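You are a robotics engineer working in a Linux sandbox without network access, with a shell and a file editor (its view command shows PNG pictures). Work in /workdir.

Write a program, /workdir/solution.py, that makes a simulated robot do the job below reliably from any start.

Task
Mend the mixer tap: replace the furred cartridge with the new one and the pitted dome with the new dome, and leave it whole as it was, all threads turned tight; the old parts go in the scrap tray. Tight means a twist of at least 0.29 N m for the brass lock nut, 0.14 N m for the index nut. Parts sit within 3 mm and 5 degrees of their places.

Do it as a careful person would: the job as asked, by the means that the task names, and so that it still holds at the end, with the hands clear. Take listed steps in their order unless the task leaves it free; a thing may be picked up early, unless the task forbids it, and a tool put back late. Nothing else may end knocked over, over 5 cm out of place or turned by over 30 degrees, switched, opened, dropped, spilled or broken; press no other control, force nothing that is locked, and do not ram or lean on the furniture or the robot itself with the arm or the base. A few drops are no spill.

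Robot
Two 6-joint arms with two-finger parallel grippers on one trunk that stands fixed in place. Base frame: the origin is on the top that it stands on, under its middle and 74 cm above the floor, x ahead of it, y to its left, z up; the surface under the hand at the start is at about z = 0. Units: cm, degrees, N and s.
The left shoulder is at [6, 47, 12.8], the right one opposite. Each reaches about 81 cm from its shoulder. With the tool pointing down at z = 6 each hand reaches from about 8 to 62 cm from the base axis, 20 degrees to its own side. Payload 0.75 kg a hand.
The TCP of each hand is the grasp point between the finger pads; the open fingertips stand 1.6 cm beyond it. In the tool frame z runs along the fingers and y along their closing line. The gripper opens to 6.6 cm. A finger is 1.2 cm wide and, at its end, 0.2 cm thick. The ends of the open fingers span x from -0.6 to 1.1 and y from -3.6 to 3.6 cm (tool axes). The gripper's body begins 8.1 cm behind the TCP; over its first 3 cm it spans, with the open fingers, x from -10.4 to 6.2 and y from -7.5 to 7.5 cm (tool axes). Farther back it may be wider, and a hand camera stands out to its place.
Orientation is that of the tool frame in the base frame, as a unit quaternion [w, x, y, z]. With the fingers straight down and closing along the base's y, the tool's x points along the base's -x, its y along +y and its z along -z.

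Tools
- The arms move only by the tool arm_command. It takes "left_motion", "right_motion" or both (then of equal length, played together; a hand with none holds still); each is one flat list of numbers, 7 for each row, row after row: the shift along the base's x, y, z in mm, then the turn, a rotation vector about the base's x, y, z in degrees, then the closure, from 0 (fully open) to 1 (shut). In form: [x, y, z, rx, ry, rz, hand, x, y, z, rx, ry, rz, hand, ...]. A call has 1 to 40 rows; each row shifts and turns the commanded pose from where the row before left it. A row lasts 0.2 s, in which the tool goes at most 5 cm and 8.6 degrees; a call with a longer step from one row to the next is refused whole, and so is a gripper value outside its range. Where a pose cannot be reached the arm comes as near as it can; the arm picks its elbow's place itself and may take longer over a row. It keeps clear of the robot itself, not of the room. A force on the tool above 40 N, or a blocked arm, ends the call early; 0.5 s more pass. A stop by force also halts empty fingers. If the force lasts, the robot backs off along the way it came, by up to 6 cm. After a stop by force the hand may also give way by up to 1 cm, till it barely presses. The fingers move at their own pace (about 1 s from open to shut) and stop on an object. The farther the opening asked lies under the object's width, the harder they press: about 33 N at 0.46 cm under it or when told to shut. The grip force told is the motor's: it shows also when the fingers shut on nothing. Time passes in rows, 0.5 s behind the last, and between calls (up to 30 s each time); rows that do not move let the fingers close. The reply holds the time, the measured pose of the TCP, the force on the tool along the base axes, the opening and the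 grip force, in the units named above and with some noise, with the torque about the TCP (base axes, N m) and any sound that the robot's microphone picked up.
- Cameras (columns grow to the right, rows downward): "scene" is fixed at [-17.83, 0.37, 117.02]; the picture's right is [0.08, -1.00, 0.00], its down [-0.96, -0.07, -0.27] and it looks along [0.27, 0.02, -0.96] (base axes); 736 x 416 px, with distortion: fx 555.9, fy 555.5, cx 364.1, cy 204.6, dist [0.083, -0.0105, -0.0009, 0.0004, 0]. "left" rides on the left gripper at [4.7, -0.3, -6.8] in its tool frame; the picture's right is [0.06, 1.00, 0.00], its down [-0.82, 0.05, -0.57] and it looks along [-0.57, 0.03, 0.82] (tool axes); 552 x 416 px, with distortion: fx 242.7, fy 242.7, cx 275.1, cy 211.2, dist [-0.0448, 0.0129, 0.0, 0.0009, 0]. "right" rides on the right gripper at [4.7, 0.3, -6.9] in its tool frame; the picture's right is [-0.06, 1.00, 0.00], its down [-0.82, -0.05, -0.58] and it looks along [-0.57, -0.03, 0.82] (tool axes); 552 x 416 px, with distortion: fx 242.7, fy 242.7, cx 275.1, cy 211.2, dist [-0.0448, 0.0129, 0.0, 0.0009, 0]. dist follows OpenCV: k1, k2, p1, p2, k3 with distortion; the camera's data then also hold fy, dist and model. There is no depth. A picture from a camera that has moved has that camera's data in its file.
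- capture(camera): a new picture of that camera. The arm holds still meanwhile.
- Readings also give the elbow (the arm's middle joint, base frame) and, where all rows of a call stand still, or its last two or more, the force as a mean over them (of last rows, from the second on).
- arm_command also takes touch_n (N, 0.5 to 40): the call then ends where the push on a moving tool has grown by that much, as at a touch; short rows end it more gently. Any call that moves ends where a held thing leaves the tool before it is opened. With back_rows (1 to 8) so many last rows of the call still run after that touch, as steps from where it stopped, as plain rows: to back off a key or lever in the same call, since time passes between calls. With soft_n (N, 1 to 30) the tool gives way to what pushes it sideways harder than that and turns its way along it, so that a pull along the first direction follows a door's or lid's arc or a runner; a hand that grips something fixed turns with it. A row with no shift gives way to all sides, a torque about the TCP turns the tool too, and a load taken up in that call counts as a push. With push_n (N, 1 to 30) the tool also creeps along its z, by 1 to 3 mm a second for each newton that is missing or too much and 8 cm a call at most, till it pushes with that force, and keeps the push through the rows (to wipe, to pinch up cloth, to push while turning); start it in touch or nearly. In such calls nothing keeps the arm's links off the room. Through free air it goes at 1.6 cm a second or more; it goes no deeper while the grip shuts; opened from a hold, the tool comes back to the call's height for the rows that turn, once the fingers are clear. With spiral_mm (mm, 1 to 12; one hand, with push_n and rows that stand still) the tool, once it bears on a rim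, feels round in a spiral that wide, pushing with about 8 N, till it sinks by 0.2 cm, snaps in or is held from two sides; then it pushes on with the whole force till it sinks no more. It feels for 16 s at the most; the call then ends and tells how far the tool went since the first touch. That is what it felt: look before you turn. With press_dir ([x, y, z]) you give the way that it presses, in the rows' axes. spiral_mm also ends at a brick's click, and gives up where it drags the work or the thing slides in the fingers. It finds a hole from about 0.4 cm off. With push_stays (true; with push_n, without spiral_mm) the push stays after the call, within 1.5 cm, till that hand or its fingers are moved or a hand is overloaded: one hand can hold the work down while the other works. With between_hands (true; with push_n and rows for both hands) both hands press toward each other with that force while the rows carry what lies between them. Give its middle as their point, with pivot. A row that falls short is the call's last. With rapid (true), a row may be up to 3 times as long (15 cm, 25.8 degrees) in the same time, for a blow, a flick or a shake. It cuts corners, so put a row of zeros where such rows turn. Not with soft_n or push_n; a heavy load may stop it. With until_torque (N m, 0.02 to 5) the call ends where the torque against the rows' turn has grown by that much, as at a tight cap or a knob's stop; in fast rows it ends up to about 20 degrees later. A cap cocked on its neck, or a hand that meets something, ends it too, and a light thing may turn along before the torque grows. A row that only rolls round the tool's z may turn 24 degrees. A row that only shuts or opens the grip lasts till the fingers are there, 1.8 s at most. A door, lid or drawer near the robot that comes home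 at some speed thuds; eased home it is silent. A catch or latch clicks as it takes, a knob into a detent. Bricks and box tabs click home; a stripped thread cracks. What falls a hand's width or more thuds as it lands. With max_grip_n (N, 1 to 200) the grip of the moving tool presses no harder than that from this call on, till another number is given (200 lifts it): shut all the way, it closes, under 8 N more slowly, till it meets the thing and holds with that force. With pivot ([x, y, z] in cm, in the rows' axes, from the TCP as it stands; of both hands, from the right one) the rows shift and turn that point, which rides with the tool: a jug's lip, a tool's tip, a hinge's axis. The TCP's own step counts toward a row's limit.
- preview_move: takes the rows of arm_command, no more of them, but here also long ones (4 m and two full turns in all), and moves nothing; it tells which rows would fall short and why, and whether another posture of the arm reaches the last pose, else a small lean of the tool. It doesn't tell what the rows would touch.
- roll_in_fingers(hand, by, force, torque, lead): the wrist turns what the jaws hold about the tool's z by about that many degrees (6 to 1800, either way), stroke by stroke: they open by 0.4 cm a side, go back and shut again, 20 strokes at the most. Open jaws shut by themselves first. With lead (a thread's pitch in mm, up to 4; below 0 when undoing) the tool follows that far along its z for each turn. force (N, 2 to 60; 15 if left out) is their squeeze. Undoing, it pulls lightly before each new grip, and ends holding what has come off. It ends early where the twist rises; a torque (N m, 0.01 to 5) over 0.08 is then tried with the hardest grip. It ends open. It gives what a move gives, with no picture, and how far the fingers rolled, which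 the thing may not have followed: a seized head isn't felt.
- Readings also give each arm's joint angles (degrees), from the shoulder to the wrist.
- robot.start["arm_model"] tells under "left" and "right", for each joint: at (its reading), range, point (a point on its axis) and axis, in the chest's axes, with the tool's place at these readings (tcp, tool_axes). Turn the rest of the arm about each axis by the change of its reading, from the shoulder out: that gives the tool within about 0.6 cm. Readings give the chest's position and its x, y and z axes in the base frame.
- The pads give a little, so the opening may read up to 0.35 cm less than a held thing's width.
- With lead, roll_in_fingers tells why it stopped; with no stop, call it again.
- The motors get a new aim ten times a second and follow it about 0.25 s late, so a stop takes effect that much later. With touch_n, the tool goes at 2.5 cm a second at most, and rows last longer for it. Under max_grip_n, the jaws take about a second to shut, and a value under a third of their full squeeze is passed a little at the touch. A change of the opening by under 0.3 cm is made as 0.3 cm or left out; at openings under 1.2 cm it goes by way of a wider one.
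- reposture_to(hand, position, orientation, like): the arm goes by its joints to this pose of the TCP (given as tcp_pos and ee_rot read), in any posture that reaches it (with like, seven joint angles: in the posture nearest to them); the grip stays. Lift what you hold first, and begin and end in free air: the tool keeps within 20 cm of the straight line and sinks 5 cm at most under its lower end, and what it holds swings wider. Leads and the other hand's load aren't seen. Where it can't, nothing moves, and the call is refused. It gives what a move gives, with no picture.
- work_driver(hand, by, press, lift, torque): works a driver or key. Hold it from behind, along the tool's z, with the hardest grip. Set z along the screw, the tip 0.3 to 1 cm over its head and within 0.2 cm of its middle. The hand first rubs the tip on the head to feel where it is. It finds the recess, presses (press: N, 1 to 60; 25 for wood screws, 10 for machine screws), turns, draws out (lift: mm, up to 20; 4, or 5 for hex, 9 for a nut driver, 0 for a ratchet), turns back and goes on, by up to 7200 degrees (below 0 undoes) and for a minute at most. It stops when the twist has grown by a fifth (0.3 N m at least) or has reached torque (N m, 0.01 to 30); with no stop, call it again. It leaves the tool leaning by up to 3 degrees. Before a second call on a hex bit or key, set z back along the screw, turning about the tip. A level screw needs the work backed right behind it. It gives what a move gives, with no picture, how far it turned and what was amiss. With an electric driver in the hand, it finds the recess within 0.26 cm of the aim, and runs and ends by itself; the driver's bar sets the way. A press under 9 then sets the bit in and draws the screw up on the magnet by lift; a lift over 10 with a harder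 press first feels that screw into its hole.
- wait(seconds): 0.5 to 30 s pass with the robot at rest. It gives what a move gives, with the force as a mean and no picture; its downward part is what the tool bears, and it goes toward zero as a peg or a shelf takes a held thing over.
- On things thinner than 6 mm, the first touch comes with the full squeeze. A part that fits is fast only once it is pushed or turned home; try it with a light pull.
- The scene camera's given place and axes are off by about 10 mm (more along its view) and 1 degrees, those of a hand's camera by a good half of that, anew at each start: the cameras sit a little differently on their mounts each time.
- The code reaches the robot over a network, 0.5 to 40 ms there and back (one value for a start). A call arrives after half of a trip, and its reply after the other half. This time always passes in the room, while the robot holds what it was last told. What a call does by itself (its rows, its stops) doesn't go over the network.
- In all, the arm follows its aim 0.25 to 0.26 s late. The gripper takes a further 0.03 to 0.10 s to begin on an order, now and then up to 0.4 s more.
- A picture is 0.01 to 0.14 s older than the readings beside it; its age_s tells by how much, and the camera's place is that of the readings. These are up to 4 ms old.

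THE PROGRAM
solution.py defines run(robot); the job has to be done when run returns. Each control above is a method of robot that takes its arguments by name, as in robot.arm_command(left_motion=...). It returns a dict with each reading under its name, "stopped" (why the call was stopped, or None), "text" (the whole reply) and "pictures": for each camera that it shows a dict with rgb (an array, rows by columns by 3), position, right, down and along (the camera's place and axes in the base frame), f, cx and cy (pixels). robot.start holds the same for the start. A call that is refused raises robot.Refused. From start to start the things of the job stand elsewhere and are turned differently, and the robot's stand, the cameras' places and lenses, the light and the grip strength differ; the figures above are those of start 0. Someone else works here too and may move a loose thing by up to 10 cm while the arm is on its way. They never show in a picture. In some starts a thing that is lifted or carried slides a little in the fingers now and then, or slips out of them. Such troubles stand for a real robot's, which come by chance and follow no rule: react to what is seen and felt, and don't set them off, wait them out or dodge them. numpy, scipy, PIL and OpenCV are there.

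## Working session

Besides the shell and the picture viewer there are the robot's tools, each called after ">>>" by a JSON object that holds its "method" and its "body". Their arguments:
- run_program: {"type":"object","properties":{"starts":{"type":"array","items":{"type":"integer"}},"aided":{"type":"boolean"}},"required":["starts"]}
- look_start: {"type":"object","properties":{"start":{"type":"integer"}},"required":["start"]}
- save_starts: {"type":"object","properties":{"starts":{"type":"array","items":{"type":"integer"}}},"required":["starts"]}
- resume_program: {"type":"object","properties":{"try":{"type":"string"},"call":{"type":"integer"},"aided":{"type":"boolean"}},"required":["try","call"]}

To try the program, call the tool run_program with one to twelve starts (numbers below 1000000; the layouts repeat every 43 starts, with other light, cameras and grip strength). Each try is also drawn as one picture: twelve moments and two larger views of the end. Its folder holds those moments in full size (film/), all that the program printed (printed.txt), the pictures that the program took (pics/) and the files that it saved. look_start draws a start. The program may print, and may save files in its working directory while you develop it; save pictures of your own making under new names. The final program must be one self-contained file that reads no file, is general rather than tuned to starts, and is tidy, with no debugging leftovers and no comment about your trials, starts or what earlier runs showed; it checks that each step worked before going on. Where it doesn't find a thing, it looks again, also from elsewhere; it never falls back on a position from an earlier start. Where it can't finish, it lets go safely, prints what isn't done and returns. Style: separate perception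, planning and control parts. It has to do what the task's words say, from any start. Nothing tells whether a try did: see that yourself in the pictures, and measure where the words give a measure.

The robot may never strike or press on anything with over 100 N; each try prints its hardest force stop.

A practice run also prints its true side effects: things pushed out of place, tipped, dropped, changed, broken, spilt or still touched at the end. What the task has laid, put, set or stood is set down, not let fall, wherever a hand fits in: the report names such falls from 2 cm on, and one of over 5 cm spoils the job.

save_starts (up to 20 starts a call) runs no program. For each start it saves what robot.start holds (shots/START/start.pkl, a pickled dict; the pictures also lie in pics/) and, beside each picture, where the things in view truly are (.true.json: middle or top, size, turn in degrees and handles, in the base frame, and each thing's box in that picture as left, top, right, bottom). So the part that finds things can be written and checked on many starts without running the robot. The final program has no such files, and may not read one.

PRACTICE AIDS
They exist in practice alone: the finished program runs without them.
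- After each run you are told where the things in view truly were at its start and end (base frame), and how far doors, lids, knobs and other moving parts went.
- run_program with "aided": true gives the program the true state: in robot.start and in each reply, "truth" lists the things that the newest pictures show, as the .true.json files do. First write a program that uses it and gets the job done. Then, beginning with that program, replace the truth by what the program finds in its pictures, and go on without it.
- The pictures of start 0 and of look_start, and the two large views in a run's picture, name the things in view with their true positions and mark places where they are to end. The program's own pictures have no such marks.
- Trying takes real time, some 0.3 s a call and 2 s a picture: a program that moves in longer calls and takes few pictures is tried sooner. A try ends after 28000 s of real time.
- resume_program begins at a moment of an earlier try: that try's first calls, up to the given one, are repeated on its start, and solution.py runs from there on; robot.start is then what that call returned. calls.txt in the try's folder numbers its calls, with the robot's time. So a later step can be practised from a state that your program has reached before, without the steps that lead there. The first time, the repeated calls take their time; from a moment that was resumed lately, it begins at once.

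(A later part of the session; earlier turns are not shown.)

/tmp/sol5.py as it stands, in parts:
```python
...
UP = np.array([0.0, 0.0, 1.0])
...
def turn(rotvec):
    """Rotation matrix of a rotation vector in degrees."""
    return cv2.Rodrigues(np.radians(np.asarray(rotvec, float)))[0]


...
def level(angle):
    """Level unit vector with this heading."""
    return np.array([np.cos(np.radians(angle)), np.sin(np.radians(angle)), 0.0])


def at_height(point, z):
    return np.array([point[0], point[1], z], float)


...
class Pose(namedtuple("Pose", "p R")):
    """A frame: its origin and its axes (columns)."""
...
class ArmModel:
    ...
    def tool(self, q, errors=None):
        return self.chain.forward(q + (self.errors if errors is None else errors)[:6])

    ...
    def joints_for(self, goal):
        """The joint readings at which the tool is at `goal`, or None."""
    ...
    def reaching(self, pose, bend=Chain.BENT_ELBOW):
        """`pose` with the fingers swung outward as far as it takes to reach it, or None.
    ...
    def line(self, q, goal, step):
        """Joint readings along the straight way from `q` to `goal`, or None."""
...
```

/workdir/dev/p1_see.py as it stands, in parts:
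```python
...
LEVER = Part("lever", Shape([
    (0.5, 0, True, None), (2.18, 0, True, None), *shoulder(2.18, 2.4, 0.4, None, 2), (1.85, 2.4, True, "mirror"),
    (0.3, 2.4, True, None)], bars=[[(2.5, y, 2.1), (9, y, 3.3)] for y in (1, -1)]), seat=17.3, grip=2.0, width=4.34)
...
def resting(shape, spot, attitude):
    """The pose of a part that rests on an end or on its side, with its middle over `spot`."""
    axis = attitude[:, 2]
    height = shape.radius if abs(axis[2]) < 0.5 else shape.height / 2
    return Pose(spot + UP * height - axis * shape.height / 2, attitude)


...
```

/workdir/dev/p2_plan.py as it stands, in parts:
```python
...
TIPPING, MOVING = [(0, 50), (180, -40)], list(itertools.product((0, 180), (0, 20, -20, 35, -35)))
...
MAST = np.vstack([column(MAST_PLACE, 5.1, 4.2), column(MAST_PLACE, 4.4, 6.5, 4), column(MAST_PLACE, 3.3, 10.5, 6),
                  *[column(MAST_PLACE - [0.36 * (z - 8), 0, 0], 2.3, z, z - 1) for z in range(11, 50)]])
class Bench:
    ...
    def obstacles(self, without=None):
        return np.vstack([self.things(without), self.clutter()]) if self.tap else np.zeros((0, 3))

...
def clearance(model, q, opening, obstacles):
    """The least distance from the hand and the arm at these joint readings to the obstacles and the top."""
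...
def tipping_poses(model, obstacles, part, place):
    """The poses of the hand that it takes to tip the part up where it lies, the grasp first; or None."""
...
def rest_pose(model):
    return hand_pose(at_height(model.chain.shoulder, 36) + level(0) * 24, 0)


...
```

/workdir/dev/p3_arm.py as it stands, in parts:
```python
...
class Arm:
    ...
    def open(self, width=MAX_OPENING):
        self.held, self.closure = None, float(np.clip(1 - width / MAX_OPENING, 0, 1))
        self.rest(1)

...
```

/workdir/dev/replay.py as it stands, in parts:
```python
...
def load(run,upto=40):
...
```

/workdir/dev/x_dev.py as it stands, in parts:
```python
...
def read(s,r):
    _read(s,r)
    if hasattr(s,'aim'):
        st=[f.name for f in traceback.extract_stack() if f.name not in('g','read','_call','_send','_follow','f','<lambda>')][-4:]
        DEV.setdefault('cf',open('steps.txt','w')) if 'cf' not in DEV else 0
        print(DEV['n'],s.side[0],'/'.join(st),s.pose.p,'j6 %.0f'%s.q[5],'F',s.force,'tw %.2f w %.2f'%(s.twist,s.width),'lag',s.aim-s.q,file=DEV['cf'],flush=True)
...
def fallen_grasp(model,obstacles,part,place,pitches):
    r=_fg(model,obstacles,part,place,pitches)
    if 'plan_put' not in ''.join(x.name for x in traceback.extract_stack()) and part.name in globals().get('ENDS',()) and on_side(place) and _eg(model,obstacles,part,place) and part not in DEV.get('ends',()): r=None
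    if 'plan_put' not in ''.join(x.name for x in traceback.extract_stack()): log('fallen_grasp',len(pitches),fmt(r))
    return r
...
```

```bash
cd /workdir/dev && for s in 416 419 421 424; do echo == $s; grep -n "TROUBLE\|USE\|TEXT" ../runs/084_start$s/log.txt | tail -n 14 | cut -c1-250; tail -n 6 ../runs/084_start$s/steps.txt | cut -c1-200; done
```

```text
== 416
299:1357     USE left
300:1357     !! TROUBLE in locate a pose is out of reach p [  5.72 -30.52  24.17] w 6.4
314:1394      TEXT arm_command ["right hand out of reach, approached as far as the arm can: row 11 (row 11: the arm would meet the robot's body; short by 0.8 cm and 0.0 degrees)"]
325:1490      TEXT arm_command ["right hand out of reach, approached as far as the arm can: row 11 (row 11: the arm would meet the robot's body; short by 0.6 cm and 0.0 degrees)"]
364:1675     USE left
365:1675     !! TROUBLE in locate a pose is out of reach p [  5.98 -30.56  24.03] w 6.4
380:1723      TEXT arm_command ["right hand out of reach, approached as far as the arm can: row 11 (row 11: the arm would meet the robot's body; short by 0.8 cm and 0.0 degrees)"]
390:1806      TEXT arm_command ["right hand out of reach, approached as far as the arm can: row 11 (row 11: the arm would meet the robot's body; short by 0.6 cm and 0.0 degrees)"]
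429:2001     USE left
430:2001     !! TROUBLE in locate a pose is out of reach p [  5.88 -30.48  23.85] w 6.4
445:2049      TEXT arm_command ["right hand out of reach, approached as far as the arm can: row 11 (row 11: the arm would meet the robot's body; short by 0.8 cm and 0.0 degrees)"]
455:2132      TEXT arm_command ["right hand out of reach, approached as far as the arm can: row 11 (row 11: the arm would meet the robot's body; short by 0.7 cm and 0.0 degrees)"]
493:2315     USE left
494:2315     !! TROUBLE in locate a pose is out of reach p [  5.83 -30.5   24.02] w 6.4
2313 r go/glide/travel/travel [  5.83 -30.48  24.07] j6 -168 F [0.5 0.8 2.5] tw -0.07 w 6.40 lag [ 0.36  0.06  0.06  0.23  0.01 -0.25]
2314 r look_at/look/picture/rest [  5.83 -30.5   24.02] j6 -168 F [0.8 0.3 2.6] tw -0.07 w 6.40 lag [ 0.37  0.07 -0.06  0.25  0.1  -0.15]
2316 r free_hand/let_go/release/relax [  5.82 -30.5   24.02] j6 -168 F [ 0.2  1.2 -0.4] tw 0.06 w 6.40 lag [ 0.08 -0.55 -0.56  0.09  0.13  0.2 ]
2317 r let_go/release/open/rest [  5.82 -30.5   24.02] j6 -168 F [ 0.   1.5 -1. ] tw 0.07 w 6.40 lag [ 0.08 -0.55 -0.56  0.09  0.13  0.2 ]
2318 r stand_clear/let_go/release/relax [  5.82 -30.5   24.02] j6 -168 F [ 0.4  1.  -0.7] tw 0.09 w 6.40 lag [ 0.09 -0.55 -0.55  0.11  0.13  0.2 ]
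2319 r let_go/release/open/rest [  5.82 -30.5   24.02] j6 -168 F [ 0.4  1.5 -0.7] tw 0.05 w 6.40 lag [ 0.09 -0.55 -0.55  0.11  0.13  0.2 ]
== 419
239: 902   !! TROUBLE in locate the pitted dome is not to be seen p [ -2.87 -16.58  20.45] w 6.6
242: 906  USE right
296:1190   USE left
329:1387   !! TROUBLE in locate the pitted dome is not to be seen p [ -2.8  -16.8   20.32] w 6.6
332:1390  USE right
378:1647   USE left
379:1647   !! TROUBLE in locate a pose is out of reach p [ -3.92 -32.55  10.36] w 4.0
437:1961   USE left
471:2148   !! TROUBLE in locate the pitted dome is not to be seen p [ -2.45 -15.71  20.74] w 6.6
474:2151  USE right
521:2411   USE left
522:2411   !! TROUBLE in locate a pose is out of reach p [ -3.88 -32.35  10.62] w 5.2
573:2718   USE left
574:2718   !! TROUBLE in locate a pose is out of reach p [ -3.78 -32.62  10.52] w 6.4
2717 r look_at/look/picture/rest [ -3.78 -32.62  10.52] j6 -137 F [-1.2  1.2  2. ] tw -0.08 w 6.40 lag [ 0.03 -0.03  0.21  0.35 -0.49 -0.34]
2719 r free_hand/let_go/release/relax [ -3.71 -32.6   10.53] j6 -138 F [ 0.  -0.1 -0.7] tw 0.04 w 6.40 lag [ 0.38 -0.42 -0.3   0.14 -0.22  0.3 ]
2720 r let_go/release/open/rest [ -3.71 -32.6   10.53] j6 -138 F [ 1.2 -0.1 -1.4] tw 0.02 w 6.40 lag [ 0.38 -0.42 -0.3   0.14 -0.22  0.3 ]
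2721 r go/glide/travel/travel [ -3.75 -32.78  23.84] j6 -129 F [ 0.4  0.3 -3.6] tw 0.08 w 6.40 lag [ 0.12 -0.5  -0.95  0.29  0.04  0.22]
2722 r stand_clear/let_go/release/relax [ -3.79 -32.77  23.86] j6 -129 F [ 1.2 -1.3 -0.6] tw 0.06 w 6.40 lag [ 0.25 -0.19 -0.39 -0.08 -0.16 -0.04]
2723 r let_go/release/open/rest [ -3.79 -32.77  23.86] j6 -129 F [ 1.4  0.1 -0.8] tw 0.07 w 6.40 lag [ 0.25 -0.19 -0.39 -0.08 -0.16 -0.04]
== 421
605:2284     USE left
606:2284     !! TROUBLE in locate a pose is out of reach p [ -9.14 -19.09  10.48] w 6.35
642:2433     USE left
643:2433     !! TROUBLE in locate a pose is out of reach p [ -9.1  -19.34  10.37] w 6.35
680:2601     USE left
681:2601     !! TROUBLE in locate a pose is out of reach p [ -9.03 -19.27  10.15] w 6.35
717:2752     USE left
718:2752     !! TROUBLE in locate a pose is out of reach p [ -8.9  -18.83  10.53] w 6.35
755:2919     USE left
756:2919     !! TROUBLE in locate a pose is out of reach p [ -9.07 -19.1   10.41] w 6.35
793:3087     USE left
794:3087     !! TROUBLE in locate a pose is out of reach p [ -9.22 -18.88  10.53] w 6.35
831:3254     USE left
832:3254     !! TROUBLE in locate a pose is out of reach p [ -9.25 -19.23  10.31] w 6.35
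3253 r look_at/look/picture/rest [ -9.25 -19.23  10.31] j6 -140 F [-0.1  0.5  3.2] tw -0.08 w 6.35 lag [-0.51 -0.42  0.06 -0.12  0.46 -0.81]
3255 r free_hand/let_go/release/relax [ -9.25 -19.19  10.26] j6 -140 F [ 1.4 -1.   0. ] tw 0.01 w 6.35 lag [-0.71 -0.88 -0.24  0.25  0.39 -0.48]
3256 r let_go/release/open/rest [ -9.26 -19.19  10.28] j6 -140 F [-0.7 -0.9  0.1] tw 0.06 w 6.35 lag [-0.72 -0.85 -0.24  0.24  0.38 -0.48]
3257 r go/glide/travel/travel [ -9.19 -18.9   23.57] j6 -128 F [ 0.3  0.8 -3.2] tw 0.05 w 6.35 lag [-0.48 -1.87 -0.36  0.51  0.43 -0.12]
3258 r stand_clear/let_go/release/relax [ -9.11 -18.81  23.67] j6 -128 F [-1.4  3.3  1.4] tw -0.06 w 6.35 lag [-0.48 -1.15  0.07  0.13  0.3  -0.25]
3259 r let_go/release/open/rest [ -9.11 -18.81  23.67] j6 -128 F [-0.7  1.5  0.8] tw -0.07 w 6.35 lag [-0.48 -1.15  0.07  0.13  0.3  -0.25]
== 424
197: 910    !! TROUBLE in set_down the part left the fingers p [ 15.11 -18.01  26.38] w 0.0
237:1038    TEXT arm_command ['heard: thud']
239:1041    !! TROUBLE in locate_tray the part left the fingers p [ 19.13 -47.28  23.83] w 0.0
277:1233    TEXT arm_command ["right hand out of reach, approached as far as the arm can: row 7 (row 7: the arm would meet the robot's body; short by 0.7 cm and 0.0 degrees)"]
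278:1234    !! TROUBLE in grip the hand came too near the mast p [ 19.43 -48.52   9.5 ] w 5.1
308:1353    TEXT arm_command ["right hand out of reach, approached as far as the arm can: row 7 (row 7: the arm would meet the robot's body; short by 1.4 cm and 0.0 degrees)"]
309:1354    !! TROUBLE in grip the hand came too near the mast p [ 19.26 -48.67   9.89] w 5.1
328:1464    TEXT arm_command ["right hand out of reach, approached as far as the arm can: row 20 (row 20: the arm would meet the robot's body; short by 0.4 cm and 7.0 degrees)"]
330:1479    TEXT arm_command ["right hand out of reach, approached as far as the arm can: row 18 (row 18: the arm would meet the robot's body; short by 0.4 cm and 5.0 degrees)"]
331:1483    TEXT arm_command ["right hand out of reach, approached as far as the arm can: row 9 (row 9: the arm would meet the robot's body; short by 0.3 cm and 5.0 degrees)"]
333:1484     !! TROUBLE in seek_standing a pose is out of reach p [  5.05 -52.99  20.9 ] w 6.29
337:1487   !! TROUBLE in locate_tray a pose is out of reach p [  5.11 -53.04  20.84] w 6.6
341:1489   !! TROUBLE in locate_tray a pose is out of reach p [  5.17 -53.09  20.79] w 6.6
345:1491   !! TROUBLE in locate_tray a pose is out of reach p [  5.17 -53.09  20.79] w 6.6
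1490 r free_hand/let_go/release/relax [  5.17 -53.09  20.79] j6 26 F [-2.8  0.3 -0.2] tw 0.02 w 6.60 lag [-0.02  0.07 -0.5   0.   -0.08 -0.02]
1491 r let_go/release/open/rest [  5.17 -53.09  20.79] j6 26 F [-2.1  0.1 -0.4] tw -0.02 w 6.60 lag [-0.02  0.07 -0.5   0.   -0.08 -0.02]
1492 r free_hand/let_go/release/relax [  5.17 -53.09  20.79] j6 26 F [-1.8  0.1 -0.1] tw -0.02 w 6.60 lag [-0.02  0.07 -0.5   0.   -0.08 -0.02]
1493 r let_go/release/open/rest [  5.17 -53.09  20.79] j6 26 F [-2.5  0.5 -0.1] tw 0.02 w 6.60 lag [-0.02  0.07 -0.5   0.   -0.08 -0.02]
1494 r stand_clear/let_go/release/relax [  5.17 -53.09  20.79] j6 26 F [-2.9  1.4 -0.5] tw -0.01 w 6.60 lag [-0.02  0.07 -0.5   0.   -0.08 -0.02]
1495 r let_go/release/open/rest [  5.17 -53.09  20.79] j6 26 F [-2.5 -0.4  0. ] tw -0.02 w 6.60 lag [-0.02  0.07 -0.5   0.   -0.08 -0.02]
```

```bash
cd /workdir/dev && cat > t20.py <<'EOF'
exec(open('/workdir/dev/replay.py').read())
for run in ['084_start416','084_start419','084_start421']:
    job,view=load(run)
    M=pickle.load(open('/workdir/runs/'+run+'/meta.pkl','rb'))
    vs=[m for m in M['meta'] if m['kind']=='view' and m['q'] is not None]
    q=vs[-1]['q']; h=job.right; m=h.model; h.q=q; h.width=6.4
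    print(run,q,m.tool(q).p,'limits',m.chain.limits.T)
    ob=job.bench.obstacles(); start=m.tool(q); goal=rest_pose(m)
    for extra in (0,4,8,12):
        z=max(h.carry_height+extra,min(start.p[2],36),goal.p[2])
        vias=[m.reaching(Pose(at_height(p.p,z),p.R)) for p in (start,goal)]
        print(z,[v is not None for v in vias])
        if all(vias):
            print(m.joints_for(vias[0]),m.joints_for(vias[1]))
            path=m.line(m.joints_for(vias[0]),vias[1],2.5)
            print(path and [round(clearance(m,j,6.4,MAST),1) for j in path])
EOF
python3 t20.py
```

```text
084_start416 [  77.55  -10.93  110.69   15.56  123.54 -168.2 ] [  5.83 -30.5   24.02] limits [[-175. -104.    2. -175. -105. -175.]
 [ 175.   70.  178.  175.  126.  175.]]
36.0 [False, True]
36.0 [False, True]
36.0 [False, True]
36.5 [False, True]
084_start419 [ 102.92  -18.95  137.36   21.     78.88 -137.2 ] [ -3.78 -32.62  10.52] limits [[-175. -104.    2. -175. -105. -175.]
 [ 175.   70.  178.  175.  126.  175.]]
36.0 [True, True]
[ 101.35  -24.33   90.85   26.37  123.86 -121.89] [ -0.48 -16.97  81.35   2.64 114.56   1.76]
None
36.0 [True, True]
[ 101.35  -24.33   90.85   26.37  123.86 -121.89] [ -0.48 -16.97  81.35   2.64 114.56   1.76]
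None
36.0 [True, True]
[ 101.35  -24.33   90.85   26.37  123.86 -121.89] [ -0.48 -16.97  81.35   2.64 114.56   1.76]
None
36.5 [True, True]
[  99.52  -26.45   91.18   27.63  121.66 -124.23] [ -0.48 -16.54  79.9    2.64 115.57   1.76]
None
084_start421 [ 102.42   14.02  105.76   29.62   87.57 -140.3 ] [ -9.25 -19.23  10.31] limits [[-175. -104.    2. -175. -105. -175.]
 [ 175.   70.  178.  175.  126.  175.]]
36.0 [True, True]
[ 101.14    4.08   67.05   39.13  121.68 -119.79] [  0.93 -17.14  82.     1.54 112.56   0.73]
None
36.0 [True, True]
[ 101.14    4.08   67.05   39.13  121.68 -119.79] [  0.93 -17.14  82.     1.54 112.56   0.73]
None
36.0 [True, True]
[ 101.14    4.08   67.05   39.13  121.68 -119.79] [  0.93 -17.14  82.     1.54 112.56   0.73]
None
36.5 [True, True]
[ 101.14    4.46   65.55   39.61  122.56 -118.95] [  0.93 -16.71  80.55   1.54 113.58   0.73]
None
```

```bash
cd /workdir/dev && awk '$1>=1458 && $1<=1486' ../runs/084_start424/steps.txt | cut -c1-170; grep -n "robot's body" ../runs/084_start*/log.txt | wc -l;  grep -c "robot's body" ../runs/079_start*/log.txt 2>/dev/null; ls ../runs/079_start447; awk '$1>=1392 && $1<=1396' ../runs/084_start416/steps.txt | cut -c1-170;
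```

```text
1458 r go/glide/travel/travel [ 21.29 -48.77  17.03] j6 172 F [ 0.1  0.3 -3.6] tw -0.03 w 6.29 lag [ 0.53 -0.95 -1.33  0.23  0.92  0.19]
1459 r go/glide/travel/travel [  3.45 -62.64  16.99] j6 166 F [-0.5  4.9 -2.2] tw -0.06 w 6.29 lag [ 0.04 -1.1  -0.6   0.2   1.14 -0.11]
1460 r go/glide/travel/travel [  3.41 -62.42  16.04] j6 167 F [-0.1 -1.5  1.7] tw 0.03 w 6.29 lag [ 0.02 -0.91  0.3   0.29  0.4   0.1 ]
1461 r look_at/look/picture/rest [  3.41 -62.42  16.02] j6 167 F [ 0.6 -1.   1.7] tw -0.01 w 6.29 lag [ 0.03 -0.89  0.27  0.28  0.47  0.1 ]
1463 r go/glide/travel/travel [  3.43 -62.44  17.06] j6 166 F [ 0.4  0.3 -3.8] tw -0.07 w 6.29 lag [ 0.04 -1.58 -0.65 -0.02  0.66  0.05]
1464 r go/glide/travel/travel [  5.63 -54.05  17.07] j6 74 F [ 1.1 -3.7  0.2] tw -0.05 w 6.29 lag [ 116.6    14.9   -17.37   23.38   -2.64 -242.66]
1465 r look_at/go/glide/press [  5.47 -54.92  16.99] j6 72 F [-1.9  4.3 -1.1] tw -0.08 w 6.29 lag [-0.27  1.11 -1.25 -0.04 -0.28  0.62]
1466 r go/glide/travel/travel [  5.07 -54.42  21.35] j6 69 F [ 0.7  0.1 -3. ] tw -0.05 w 6.29 lag [ 0.05  0.65 -1.04  0.26 -0.01  0.97]
1467 r <genexpr>/look_at/go/anchor [  5.08 -54.47  21.35] j6 69 F [-1.9  1.   0.3] tw 0.03 w 6.29 lag [-0.03 -0.05 -0.44  0.06 -0.02  0.08]
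1468 r go/glide/travel/travel [  5.5  -55.03  20.91] j6 70 F [-3.   2.4 -1.7] tw 0.06 w 6.29 lag [ 0.17  0.31 -1.11  0.23 -0.02  0.3 ]
1469 r go/glide/travel/travel [ 17.62 -40.85  20.92] j6 -150 F [-4.2 -1.9 -2.1] tw -0.09 w 6.29 lag [  5.09   2.53  -4.06  -0.74  -1.08 -22.86]
1470 r go/glide/travel/travel [ 18.71 -39.36  20.82] j6 -172 F [-3.6 -1.1 -1.8] tw -0.05 w 6.29 lag [ 0.14  0.23 -1.33  0.02  0.22 -0.56]
1471 r look_at/look/picture/rest [ 18.73 -39.35  20.79] j6 -172 F [-3.2 -2.5 -1.7] tw -0.06 w 6.29 lag [ 0.09  0.24 -1.34  0.07  0.32 -0.46]
1473 r go/glide/travel/travel [  7.74 -54.87  20.69] j6 48 F [-1.6  3.  -2. ] tw 0.11 w 6.29 lag [-33.03  13.03 -13.21  -4.41  -3.88 108.4 ]
1474 r go/glide/travel/travel [  2.44 -62.37  20.59] j6 156 F [ 0.1  4.1 -1.7] tw 0.04 w 6.29 lag [-0.12 -0.19 -1.16 -0.05  0.52  0.5 ]
1475 r go/glide/travel/travel [  2.36 -62.25  15.86] j6 160 F [-1.1 -1.4  2.9] tw 0.05 w 6.29 lag [ 0.34 -0.48  0.01  0.02  0.56  0.01]
1476 r look_at/look/picture/rest [  2.36 -62.25  15.83] j6 160 F [-0.8 -1.5  2.2] tw 0.04 w 6.29 lag [ 0.33 -0.46 -0.05  0.02  0.66  0.01]
1478 r go/glide/travel/travel [  2.43 -62.52  16.88] j6 159 F [ 0.   0.  -3.9] tw -0.07 w 6.29 lag [ 0.19 -1.11 -1.01 -0.09  0.69 -0.55]
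1479 r go/glide/travel/travel [  2.9  -54.43  16.91] j6 76 F [ 1.3 -4.5  0.9] tw -0.09 w 6.29 lag [ 135.09   16.77  -19.48   36.48   -2.81 -237.54]
1480 r look_at/go/glide/press [  2.78 -55.47  16.71] j6 74 F [-0.9  4.  -1.8] tw -0.01 w 6.29 lag [-0.34  0.48 -1.07 -0.07 -0.05  0.12]
1481 r go/glide/travel/travel [  2.64 -55.33  21.18] j6 69 F [ 1.9  0.8 -3.7] tw -0.05 w 6.29 lag [-0.23 -0.21 -1.05  0.14  0.17  0.22]
1482 r <genexpr>/look_at/go/anchor [  2.68 -55.37  21.16] j6 69 F [-1.   1.4 -0.1] tw -0.07 w 6.29 lag [-0.01  0.01 -0.42 -0.09  0.07 -0.03]
1483 r go/glide/travel/travel [  5.1  -51.9   21.15] j6 30 F [ 2.2 -2.   0.8] tw -0.09 w 6.29 lag [  76.22   25.52  -25.2    24.35   -7.04 -199.44]
1484 r look_at/go/glide/press [  5.05 -52.99  20.9 ] j6 27 F [-2.1  3.3 -1.4] tw -0.02 w 6.29 lag [-0.63  0.49 -1.04 -0.35 -0.09 -0.13]
1485 r free_hand/let_go/release/relax [  5.07 -53.01  20.9 ] j6 26 F [ 0.8 -2.1  0.5] tw 0.02 w 6.29 lag [ 0.08 -0.01 -0.43 -0.02 -0.01  0.18]
1486 r let_go/release/open/rest [  5.08 -53.02  20.87] j6 26 F [ 2.8 -1.   0. ] tw -0.07 w 6.60 lag [ 0.07  0.09 -0.42 -0.04  0.1   0.38]
39
calls.txt
film
film.png
pics
printed.txt
solution.py
1393 r go/glide/travel/travel [ 20.26 -48.14  23.91] j6 147 F [ 1.5 -0.5  1.8] tw 0.06 w 6.40 lag [-0.34  0.53 -0.5  -0.22  0.49 -0.24]
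1394 r go/glide/travel/travel [ 20.37 -48.17  10.05] j6 155 F [0.8 0.3 3. ] tw 0.08 w 6.40 lag [-0.77  1.41  0.39 -0.24 -1.69  0.76]
1395 r look_at/go/glide/press [ 20.67 -49.51   9.88] j6 153 F [-2.7  0.5  0.9] tw -0.11 w 6.40 lag [ 0.17 -0.21 -0.42 -0.44  0.16 -0.78]
1396 r go/glide/travel/travel [ 20.86 -49.41  23.82] j6 144 F [ 0.4  0.3 -2.8] tw -0.05 w 6.40 lag [ 0.39 -0.58 -1.21 -0.35  0.63 -1.12]
```

```bash
cd /workdir/dev && sed -n 55,112p p4_hand.py; grep -n "lever" ../runs/084_start417/printed.txt | cut -c1-200; tail -n 70 ../runs/084_start417/log.txt | cut -c1-220
```

```text
    def measure(self, part, near, reach):
        """The pose of a part that stands on the level of `near`, in a new picture; or None."""
        sightings = find(self.look(), part.shape, near, reach, count=3, guesses=[near])
        return sightings[0].pose if sightings[0].score > self.LIKELY else None

    def see_on_tap(self, part):
        """The pose of the tap's topmost part, or None. One picture will do only where the part shows
        near its seat and is expected there; else it is seen from three sides."""
        seat, rise, views = self.bench.seat(part, self.tap), Bench.MOST_PROUD + 0.5, []
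        for turned in (None, 70, -70):
            if turned is not None:
                self.go(self.over_tap(max(self.pose.p[2], self.bench.top + 2.6), self.outward + turned))
            views.append(self.look())
            if self.bench.proud < 1.0:
                sighting = find_on_tap(views[-1], part.shape, seat, rise)
                if sighting.score > self.SURE and sighting.pose.p[2] < part.seat + 0.8:
                    return sighting.pose
        sighting = find_leaning(views, part.shape, seat, rise)
        return sighting.pose if sighting.score > self.SURE else None

    def inspect(self):
        """Measure how the held part sits in the fingers; returns whether it shows there."""
        closing = self.pose.R[:, 1]
        ahead = unit(np.cross(closing, UP))
        frame = Pose(self.pose.p, np.c_[ahead, closing, np.cross(ahead, closing)])
        view = self.look(past_load=False)
        view.camera = frame.inverse() @ view.camera
        sighting = find_held(view, self.part.shape, frame.inverse() @ self.pose @ self.hold)
        if sighting.score > self.SURE:
            self.hold = self.pose.inverse() @ frame @ sighting.pose
        return sighting.score > self.SURE

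    # --- calibrating ---

    def wake(self):
        """Open the hand at a safe height and find out how its camera sits."""
        self.anchor()
        self.open()
        for pose in survey_poses(self.model)[-2:] + [rest_pose(self.model)]:
            self.glide(pose)
            if self.calibration.fit_fingers(self.picture(), self.width) > 0.6:
                return
        raise Trouble("the fingers don't show in the hand's camera")

    def _views_of_tap(self, stations):
        views = []
        for back, z, turned, pitch in stations:
            point = at_height(self.tap, z) - level(self.outward) * back
            pose = self.model.reaching(hand_pose(point, self.outward + turned, pitch))
            if pose is not None:
                self.go(pose)
                views.append(self.look())
        return views

    def calibrate(self, guess, spread, shape, height):
        """Calibrate the arm on the tap, whose topmost part has this shape; returns the pictures, or None."""
        fit = self.calibration
        fit.marks, self.model.errors[:6] = [], 0.0
3:The lever has fallen over and can't be stood up; trying again.
4:The lever has fallen over and can't be stood up; trying again.
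5:The lever has fallen over and can't be stood up; trying again.
6:The lever has fallen over and can't be stood up; trying again.
7:The lever has fallen over and can't be stood up; trying again.
13:There is no room to put the lever down; trying again.
14:There is no room to put the lever down; trying again.
15:There is no room to put the lever down; trying again.
16:There is no room to put the lever down; trying again.
17:There is no room to put the lever down; trying again.
18:There is no room to put the lever down; trying again.
19:Stopped: there is no room to put the lever down. Not done: fitting the lever, tightening the index nut, checking the scrap tray.
20:In bringing the hand clear: there is no room to put the lever down.
1782    plan_put [ 36. -45.   0.] -36.18 -> None
1782    plan_put [ 31. -49.   0.] 35.42 -> None
1782    plan_put [ 36. -45.   0.] -76.18 -> None
1782    plan_put [ 34. -51.   0.] 71.87 -> None
1782    plan_put [ 45. -49.   0.] -42.94 -> None
1782    plan_put [ 45. -52.   0.] 32.69 -> None
1782    plan_put [ 45. -49.   0.] -82.94 -> None
1782    plan_put [ 43. -55.   0.] 67.80 -> None
1782    plan_put [  7. -11.   0.] 48.42 -> None
1782    plan_put [ 13. -11.   0.] 119.01 -> None
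1782    plan_put [ 12. -12.   0.] 160.29 -> None
1782    plan_put [ 17. -19.   0.] -11.43 -> None
1782    plan_put [ 48. -31.   0.] -19.14 -> None
1782    plan_put [14. -6.  0.] 118.97 -> None
1782    plan_put [  7. -21.   0.] 167.82 -> None
1782    plan_put [ 51. -47.   0.] -80.00 -> None
1782    plan_put [ 16. -24.   0.] 26.52 -> None
1782    plan_put [ 27. -27.   0.] 123.62 -> None
1782    plan_put [ 30. -56.   0.] -100.56 -> None
1782    plan_put [ 50. -56.   0.] 28.44 -> None
1782    plan_put [ 8. -7.  0.] 47.15 -> None
1782    plan_put [ 25. -23.   0.] 131.65 -> None
1782    plan_put [ 34. -35.   0.] -56.79 -> None
1782    plan_put [ 31. -43.   0.] 49.09 -> None
1782    plan_put [ 21. -20.   0.] 20.96 -> None
1782    plan_put [ 37. -56.   0.] -96.19 -> None
1782    plan_put [ 35. -40.   0.] -26.43 -> None
1782    plan_put [ 26. -31.   0.] -1.33 -> None
1782    !! TROUBLE in park there is no room to put the lever down p [ 30.56 -27.39   5.63] w 4.62
1782 > free_hand
1782  > park
1782   plan_put [ 10. -17.   0.] 162.42 -> None
1782   plan_put [ 11. -18.   0.] 120.24 -> None
1782   plan_put [ 30. -38.   0.] -19.44 -> None
1782   plan_put [ 28. -35.   0.] -51.38 -> None
1782   plan_put [ 42. -38.   0.] -25.96 -> None
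1782   plan_put [ 47. -37.   0.] 53.71 -> None
1782   plan_put [ 42. -38.   0.] -65.96 -> None
1782   plan_put [ 48. -40.   0.] 89.46 -> None
1782   plan_put [ 36. -45.   0.] -36.18 -> None
1782   plan_put [ 31. -49.   0.] 35.42 -> None
1782   plan_put [ 36. -45.   0.] -76.18 -> None
1782   plan_put [ 34. -51.   0.] 71.87 -> None
1782   plan_put [ 45. -49.   0.] -42.94 -> None
1782   plan_put [ 45. -52.   0.] 32.69 -> None
1782   plan_put [ 45. -49.   0.] -82.94 -> None
1782   plan_put [ 43. -55.   0.] 67.80 -> None
1782   plan_put [  7. -11.   0.] 48.42 -> None
1782   plan_put [ 13. -11.   0.] 119.01 -> None
1782   plan_put [ 12. -12.   0.] 160.29 -> None
1782   plan_put [ 17. -19.   0.] -11.43 -> None
1782   plan_put [ 48. -31.   0.] -19.14 -> None
1782   plan_put [14. -6.  0.] 118.97 -> None
1782   plan_put [  7. -21.   0.] 167.82 -> None
1782   plan_put [ 51. -47.   0.] -80.00 -> None
1782   plan_put [ 16. -24.   0.] 26.52 -> None
1782   plan_put [ 27. -27.   0.] 123.62 -> None
1782   plan_put [ 30. -56.   0.] -100.56 -> None
1782   plan_put [ 50. -56.   0.] 28.44 -> None
1782   plan_put [ 8. -7.  0.] 47.15 -> None
1782   plan_put [ 25. -23.   0.] 131.65 -> None
1782   plan_put [ 34. -35.   0.] -56.79 -> None
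1782   plan_put [ 31. -43.   0.] 49.09 -> None
1782   plan_put [ 21. -20.   0.] 20.96 -> None
1782   plan_put [ 37. -56.   0.] -96.19 -> None
1782   plan_put [ 35. -40.   0.] -26.43 -> None
1782   plan_put [ 26. -31.   0.] -1.33 -> None
1782   !! TROUBLE in park there is no room to put the lever down p [ 30.56 -27.39   5.63] w 4.62
1793 slide [ 30.56 -27.39  -1.3 ]/y-51/t35 3.00 -> 3.45 p [ 30.65 -27.42   2.15] F [-1.1 -3.4 10.9]
1799 END t 2641.8 real 2493 cpu 297 mem 235
```

```bash
cd /workdir/dev && cat ../runs/084_start417/printed.txt | cut -c1-160; grep -v "plan_put\|   find \|areas" ../runs/084_start417/log.txt | awk '$1>=200' | cut -c1-240 | grep -n "" | sed -n '1,400p' | grep -i "lever\|fallen_grasp\|TROUBLE\|close\|inspect" | head -n 110
```

```text
The part left the fingers; trying again.
The part left the fingers; trying again.
The lever has fallen over and can't be stood up; trying again.
The lever has fallen over and can't be stood up; trying again.
The lever has fallen over and can't be stood up; trying again.
The lever has fallen over and can't be stood up; trying again.
The lever has fallen over and can't be stood up; trying again.
A pose is out of reach; trying again.
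A pose is out of reach; trying again.
The part left the fingers; trying again.
The part left the fingers; trying again.
The lock nut is tightened to about 0.50 N m.
There is no room to put the lever down; trying again.
There is no room to put the lever down; trying again.
There is no room to put the lever down; trying again.
There is no room to put the lever down; trying again.
There is no room to put the lever down; trying again.
There is no room to put the lever down; trying again.
Stopped: there is no room to put the lever down. Not done: fitting the lever, tightening the index nut, checking the scrap tray.
In bringing the hand clear: there is no room to put the lever down.
1: 202    see_on_tap lever -> [23.94 -5.   17.24]/120 s0.63 TRUE [24.02 -4.99 17.3 ] tilt 0 err [-0.03 -0.02 -0.06]
3: 214    close 30.00 -> 4.32
6: 223   inspect -> True lever hold [ 0.09 -0.    1.88] pitch 0.9 s0.62 TRUE [24.02 -4.89 21.1 ] tilt 0 err [ 0.03  0.05 -0.05]
10: 232    inspect -> True lever hold [0.1  0.01 1.83] pitch 0.7 s0.49 TRUE [ 30.26 -37.92   3.7 ] tilt 0 err [-0.13 -0.04 -0.02]
12: 245    measure lever [ 30.04 -37.99   0.  ]/-19 2.00 -> [ 30.03 -38.02  -0.06]/-18 TRUE [ 30.24 -37.98   0.  ] tilt 0 err [-0.16 -0.06 -0.06]
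18: 264    close 30.00 -> 5.28
20: 273   inspect -> True pitted dome hold [-0.06 -0.01  2.92] pitch -0.6 s0.77 TRUE [24.1 -4.8 21.1] tilt 0 err [-0.01  0.03  0.  ]
24: 285    inspect -> True pitted dome hold [ 0.09 -0.    3.25] pitch 3.5 s0.85 TRUE [ 40.5 -22.7   3.1] tilt 5 err [-0.1  -0.17  0.24]
32: 317    close 30.00 -> 4.66
34: 330    close 30.00 -> 4.72
35: 341    close 30.00 -> 4.68
36: 354    close 30.00 -> 4.72
37: 369    close 30.00 -> 4.70
39: 381   inspect -> True lock nut hold [-0.    0.01  2.74] pitch 1.2 s0.68 TRUE [24. -5. 21.] tilt 1 err [ 0.07 -0.05 -0.02]
43: 390    inspect -> True lock nut hold [-0.01 -0.    2.75] pitch 1.1 s0.67 TRUE [ 47.1 -35.    3.5] tilt 1 err [-0.12 -0.08  0.05]
51: 426    close 30.00 -> 3.36
53: 443   inspect -> True furred cartridge hold [ 0.   -0.03  5.73] pitch -0.6 s0.67 TRUE [23.9 -5.  15.1] tilt 1 err [0.06 0.07 0.16]
58: 452    close 30 -> 0.00
59: 453    !! TROUBLE in locate_tray the part left the fingers p [ 37.82 -36.31  24.17] w 0.0
76: 521     fallen_grasp 2 None
77: 521     fallen_grasp 10 None
79: 521    !! TROUBLE in stand_up the furred cartridge has fallen over and can't be stood up p [ 48.82 -46.88  15.85] w 4.0
90: 542    close 30.00 -> 4.68
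91: 545   inspect -> True lock nut hold [-0.03  0.    2.79] pitch 1.2 s0.72 TRUE [ 47.2 -35.    3.6] tilt 1 err [-0.2  -0.11  0.02]
95: 554    inspect -> True lock nut hold [-0.03  0.01  2.78] pitch 1.2 s0.66 TRUE [ 31.4 -49.9   3.6] tilt 1 err [-0.26 -0.04  0.02]
98: 568  > pick lever
99: 568   plan_pick right lever [ 30.15 -38.02  -0.03]/-18 False -> [ 30.15 -38.02   1.97]/y7/t0 room 4.4
100: 568   > stand_up lever
101: 568    > locate lever
102: 568     > seek_standing lever [ 30.15 -38.02  -0.03]/-18
103: 573   plan_pick right lever [ 30.11 -38.01  -0.05]/-18 False -> [ 30.11 -38.01   1.95]/y7/t0 room 4.4
104: 573   plan_pick right lever [ 30.11 -38.01  -0.05]/-18 -> [ 30.11 -38.01   1.95]/y7/t0 room 4.4
105: 573   > grip lever [ 30.11 -38.01  -0.05]/-18 [ 30.11 -38.01   1.95]/y7/t0 6.04
106: 578    measure lever [ 30.11 -38.01  -0.05]/-18 3.00 -> [ 30.01 -38.01   0.03]/-19 TRUE [ 30.24 -37.98   0.  ] tilt 0 err [-0.17 -0.04  0.03]
108: 590    close 30.00 -> 4.32
109: 590   lever_way_out None
110: 593   inspect -> True lever hold [ 0.01 -0.    1.95] pitch 0.2 s0.50 TRUE [ 30.24 -37.88   4.  ] tilt 0 err [-0.16 -0.05 -0.01]
112: 596   SLIP lever [ 30.82 -40.17  21.9 ] from tap [  6.87 -35.19]
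114: 599   close 30 -> 0.00
115: 600   !! TROUBLE in park the part left the fingers p [ 30.95 -40.24  23.82] w 0.0
117: 602  > locate_neighbours lever
118: 608  > pick lever
119: 608   > stand_up lever
120: 608    > locate lever
121: 608     > seek_fallen lever [ 30.94 -40.25   0.  ]/0
124: 631      admits lever [ 30.03 -26.81   2.45]/y-51/t5 0.00 -> True
125: 631    > tip_up lever [ 30.03 -26.81   2.45]/y-51/t5
126: 631     fallen_grasp 1 None
127: 631     fallen_grasp 1 None
128: 631     fallen_grasp 10 None
130: 631    !! TROUBLE in stand_up the lever has fallen over and can't be stood up p [ 30.05 -26.62   8.38] w 4.0
132: 634  > locate_neighbours lever
133: 644  > pick lever
134: 644   > stand_up lever
135: 644    > locate lever
136: 644     > seek_fallen lever [ 30.03 -26.81   2.45]/y-51/t5
139: 667      admits lever [ 30.03 -26.8    2.46]/y-51/t5 0.00 -> True
140: 667    > tip_up lever [ 30.03 -26.8    2.46]/y-51/t5
141: 667     fallen_grasp 1 [ 30.37 -27.19   2.3 ]/y-231/t50
142: 667     fallen_grasp 1 None
143: 667     fallen_grasp 10 None
145: 667    !! TROUBLE in stand_up the lever has fallen over and can't be stood up p [ 28.51 -24.89   8.31] w 5.2
147: 670  > locate_neighbours lever
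148: 680  > pick lever
149: 680   > stand_up lever
150: 680    > locate lever
151: 680     > seek_fallen lever [ 30.03 -26.8    2.46]/y-51/t5
154: 703      admits lever [ 30.04 -26.81   2.45]/y-51/t5 0.00 -> True
155: 703    > tip_up lever [ 30.04 -26.81   2.45]/y-51/t5
156: 703     fallen_grasp 1 [ 30.39 -27.19   2.29]/y-231/t50
157: 703     fallen_grasp 1 None
158: 703     fallen_grasp 10 None
160: 703    !! TROUBLE in stand_up the lever has fallen over and can't be stood up p [ 28.5  -24.93   8.34] w 6.4
162: 706  > locate_neighbours lever
163: 717  > pick lever
164: 717   > stand_up lever
165: 717    > locate lever
166: 717     > seek_fallen lever [ 30.04 -26.81   2.45]/y-51/t5
169: 740      admits lever [ 30.03 -26.82   2.46]/y-50/t5 0.00 -> True
170: 740    > tip_up lever [ 30.03 -26.82   2.46]/y-50/t5
171: 740     fallen_grasp 1 None
172: 740     fallen_grasp 1 None
173: 740     fallen_grasp 10 None
175: 740    !! TROUBLE in stand_up the lever has fallen over and can't be stood up p [ 28.45 -24.94   8.39] w 6.4
177: 743  > locate_neighbours lever
178: 753  > pick lever
179: 753   > stand_up lever
180: 753    > locate lever
181: 753     > seek_fallen lever [ 30.03 -26.82   2.46]/y-50/t5
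184: 776      admits lever [ 30.04 -26.8    2.46]/y-51/t5 0.00 -> True
185: 776    > tip_up lever [ 30.04 -26.8    2.46]/y-51/t5
186: 776     fallen_grasp 1 [ 30.38 -27.2    2.3 ]/y-231/t50
187: 776     fallen_grasp 1 None
188: 776     fallen_grasp 10 None
190: 776    !! TROUBLE in stand_up the lever has fallen over and can't be stood up p [ 28.59 -24.95   8.37] w 6.4
192: 779  > locate_neighbours lever
193: 789  > pick lever
194: 789   > stand_up lever
195: 789    > locate lever
196: 789     > seek_fallen lever [ 30.04 -26.8    2.46]/y-51/t5
199: 812      admits lever [ 30.04 -26.8    2.44]/y-51/t5 0.00 -> True
200: 812    > tip_up lever [ 30.04 -26.8    2.44]/y-51/t5
201: 812     fallen_grasp 1 None
202: 812     fallen_grasp 1 None
203: 812     fallen_grasp 10 None
205: 812    !! TROUBLE in stand_up the lever has fallen over and can't be stood up p [ 28.41 -24.94   8.29] w 6.4
214: 837     fallen_grasp 2 [ 44.51 -39.89   2.33]/y-27/t40
217: 852      close 30.00 -> 3.36
218: 855     inspect -> True furred cartridge hold [ 3.42 -0.03  4.13] pitch 50.5 s0.55 TRUE [ 44.4 -39.7   3.4] tilt 90 err [-4.63  2.23  1.63]
222: 864       inspect -> True furred cartridge hold [ 4.12 -0.    4.16] pitch 49.5 s0.68 TRUE [ 29.6 -38.    2.9] tilt 0 err [ 0.01  0.11 -0.08]
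```

```bash
cd /workdir/dev && grep -v "plan_put\|   find \|areas" ../runs/084_start417/log.txt | awk '$1>=1700' | cut -c1-240 | head -n 30; grep -c "turn_over" ../runs/084_start*/log.txt; grep -B3 -A12 "> turn_over" ../runs/084_start*/log.txt | cut -c1-200 | head -n 60
```

```text
1700    close 30.00 -> 5.32
1703   inspect -> True new dome hold [-0.05 -0.    2.94] pitch -0.9 s0.68 TRUE [  5.5 -13.7   4.2] tilt 0 err [ 0.02  0.14 -0.04]
1703  > mount new dome
1703   > lower_onto_tap .
1708    inspect -> True new dome hold [-0.03  0.01  2.91] pitch -1.0 s0.63 TRUE [24.2 -5.1 22. ] tilt 1 err [ 0.    0.02 -0.03]
1724    slide [23.96 -4.97 18.41]/y75/t1 5.00 -> 0.04 p [23.92 -4.93 18.45] F [1.2 2.  1.4]
1735    slide [23.96 -4.97 15.31]/y75/t1 5.00 -> 0.48 p [23.95 -4.93 15.79] F [ 1.3  0.3 11. ]
1737   > sits new dome
1741    see_on_tap new dome -> [23.96 -4.84 12.75]/120 s0.51 TRUE [24.  -5.  12.9] tilt 0 err [ 0.01  0.15 -0.15]
1741 > install lever
1741  > pick lever
1741   > stand_up lever
1741    > locate lever
1741     > seek_fallen lever [ 30.04 -26.8    2.44]/y-51/t5
1753      find_covered [262, 263, 264] [(27.5, -24.4)]
1767      find_fallen [265, 266, 267] [ 27.53 -24.38   0.  ] [ 30.05 -26.79   2.47]/y-51/t5 s0.64 all ['0.34', '0.64', '0.30', '0.32'] mid [ 29.99 -26.71   1.28] [([27.9, -24.1, 1.2], 175)] 11s OK
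1767      admits lever [ 30.05 -26.79   2.47]/y-51/t5 0.00 -> True
1767    > tip_up lever [ 30.05 -26.79   2.47]/y-51/t5
1767     fallen_grasp 10 [ 30.49 -27.33   2.15]/y-51/t35
1767     > grip lever [ 30.05 -26.79   2.47]/y-51/t5 [ 30.49 -27.33   2.15]/y-51/t35
1778      slide [ 30.49 -27.33   2.15]/y-51/t35 4.00 -> 0.04 p [ 30.53 -27.36   2.19] F [2.6 1.2 2.7]
1779      close 30.00 -> 4.62
1779     lever_way_out None
1782     inspect -> True lever hold [ 0.87 -0.11  0.24] pitch 146.8 s0.73 TRUE [ 25.68 -21.46   2.5 ] tilt 175 err [ 4.31 -5.35  3.43]
1782     > park
1782      !! TROUBLE in park there is no room to put the lever down p [ 30.56 -27.39   5.63] w 4.62
1782  > free_hand
1782   > park
1782    !! TROUBLE in park there is no room to put the lever down p [ 30.56 -27.39   5.63] w 4.62
1782  > free_hand
../runs/084_start410/log.txt:0
../runs/084_start414/log.txt:0
../runs/084_start415/log.txt:0
../runs/084_start416/log.txt:0
../runs/084_start417/log.txt:0
../runs/084_start418/log.txt:0
../runs/084_start419/log.txt:0
../runs/084_start420/log.txt:0
../runs/084_start421/log.txt:0
../runs/084_start422/log.txt:0
../runs/084_start423/log.txt:0
../runs/084_start424/log.txt:0
```

```bash
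cd /workdir/dev && cat > t21.py <<'EOF'
exec(open('/workdir/dev/replay.py').read())
job,view=load('084_start417'); h=job.right; m=h.model; b=job.bench
ob=MAST
# where can an upside-down lever be turned over at all (no obstacles)?
for reach in (26,30,34,38,42,45):
    spot=at_height(m.chain.shoulder,0)+level(25)*reach
    row=''
    for turned in range(-180,180,20):
        R=turn(UP*(25+turned))@turn([180,0,0])
        place=resting(LEVER.shape,spot,R)
        f,l=(fallen_grasp(m,ob,LEVER,place,[a]) for a in TIPPING)
        row+=' %4s'%('OK' if tipping_poses(m,ob,LEVER,place) else ('f' if f else '-')+('l' if l else '-'))
    print(reach,row)
print('  ',''.join(' %4d'%t for t in range(-180,180,20)))
EOF
python3 t21.py
```

```text
26    -l   -l   OK   OK   OK   OK   OK   OK   OK   --   OK   OK   OK   OK   OK   OK   OK   -l
30    -l   -l   OK   OK   OK   OK   OK   OK   OK   --   OK   OK   OK   OK   OK   OK   OK   -l
34    -l   -l   OK   OK   OK   OK   OK   OK   OK   --   OK   OK   OK   OK   OK   OK   OK   -l
38    -l   -l   OK   OK   OK   OK   OK   OK   OK   --   OK   OK   OK   OK   OK   OK   OK   -l
42    -l   -l   fl   OK   OK   OK   OK   OK   OK   --   OK   OK   OK   OK   OK   OK   fl   -l
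45    --   -l   fl   OK   OK   OK   OK   OK   OK   --   OK   OK   OK   OK   OK   OK   fl   -l
    -180 -160 -140 -120 -100  -80  -60  -40  -20    0   20   40   60   80  100  120  140  160
```

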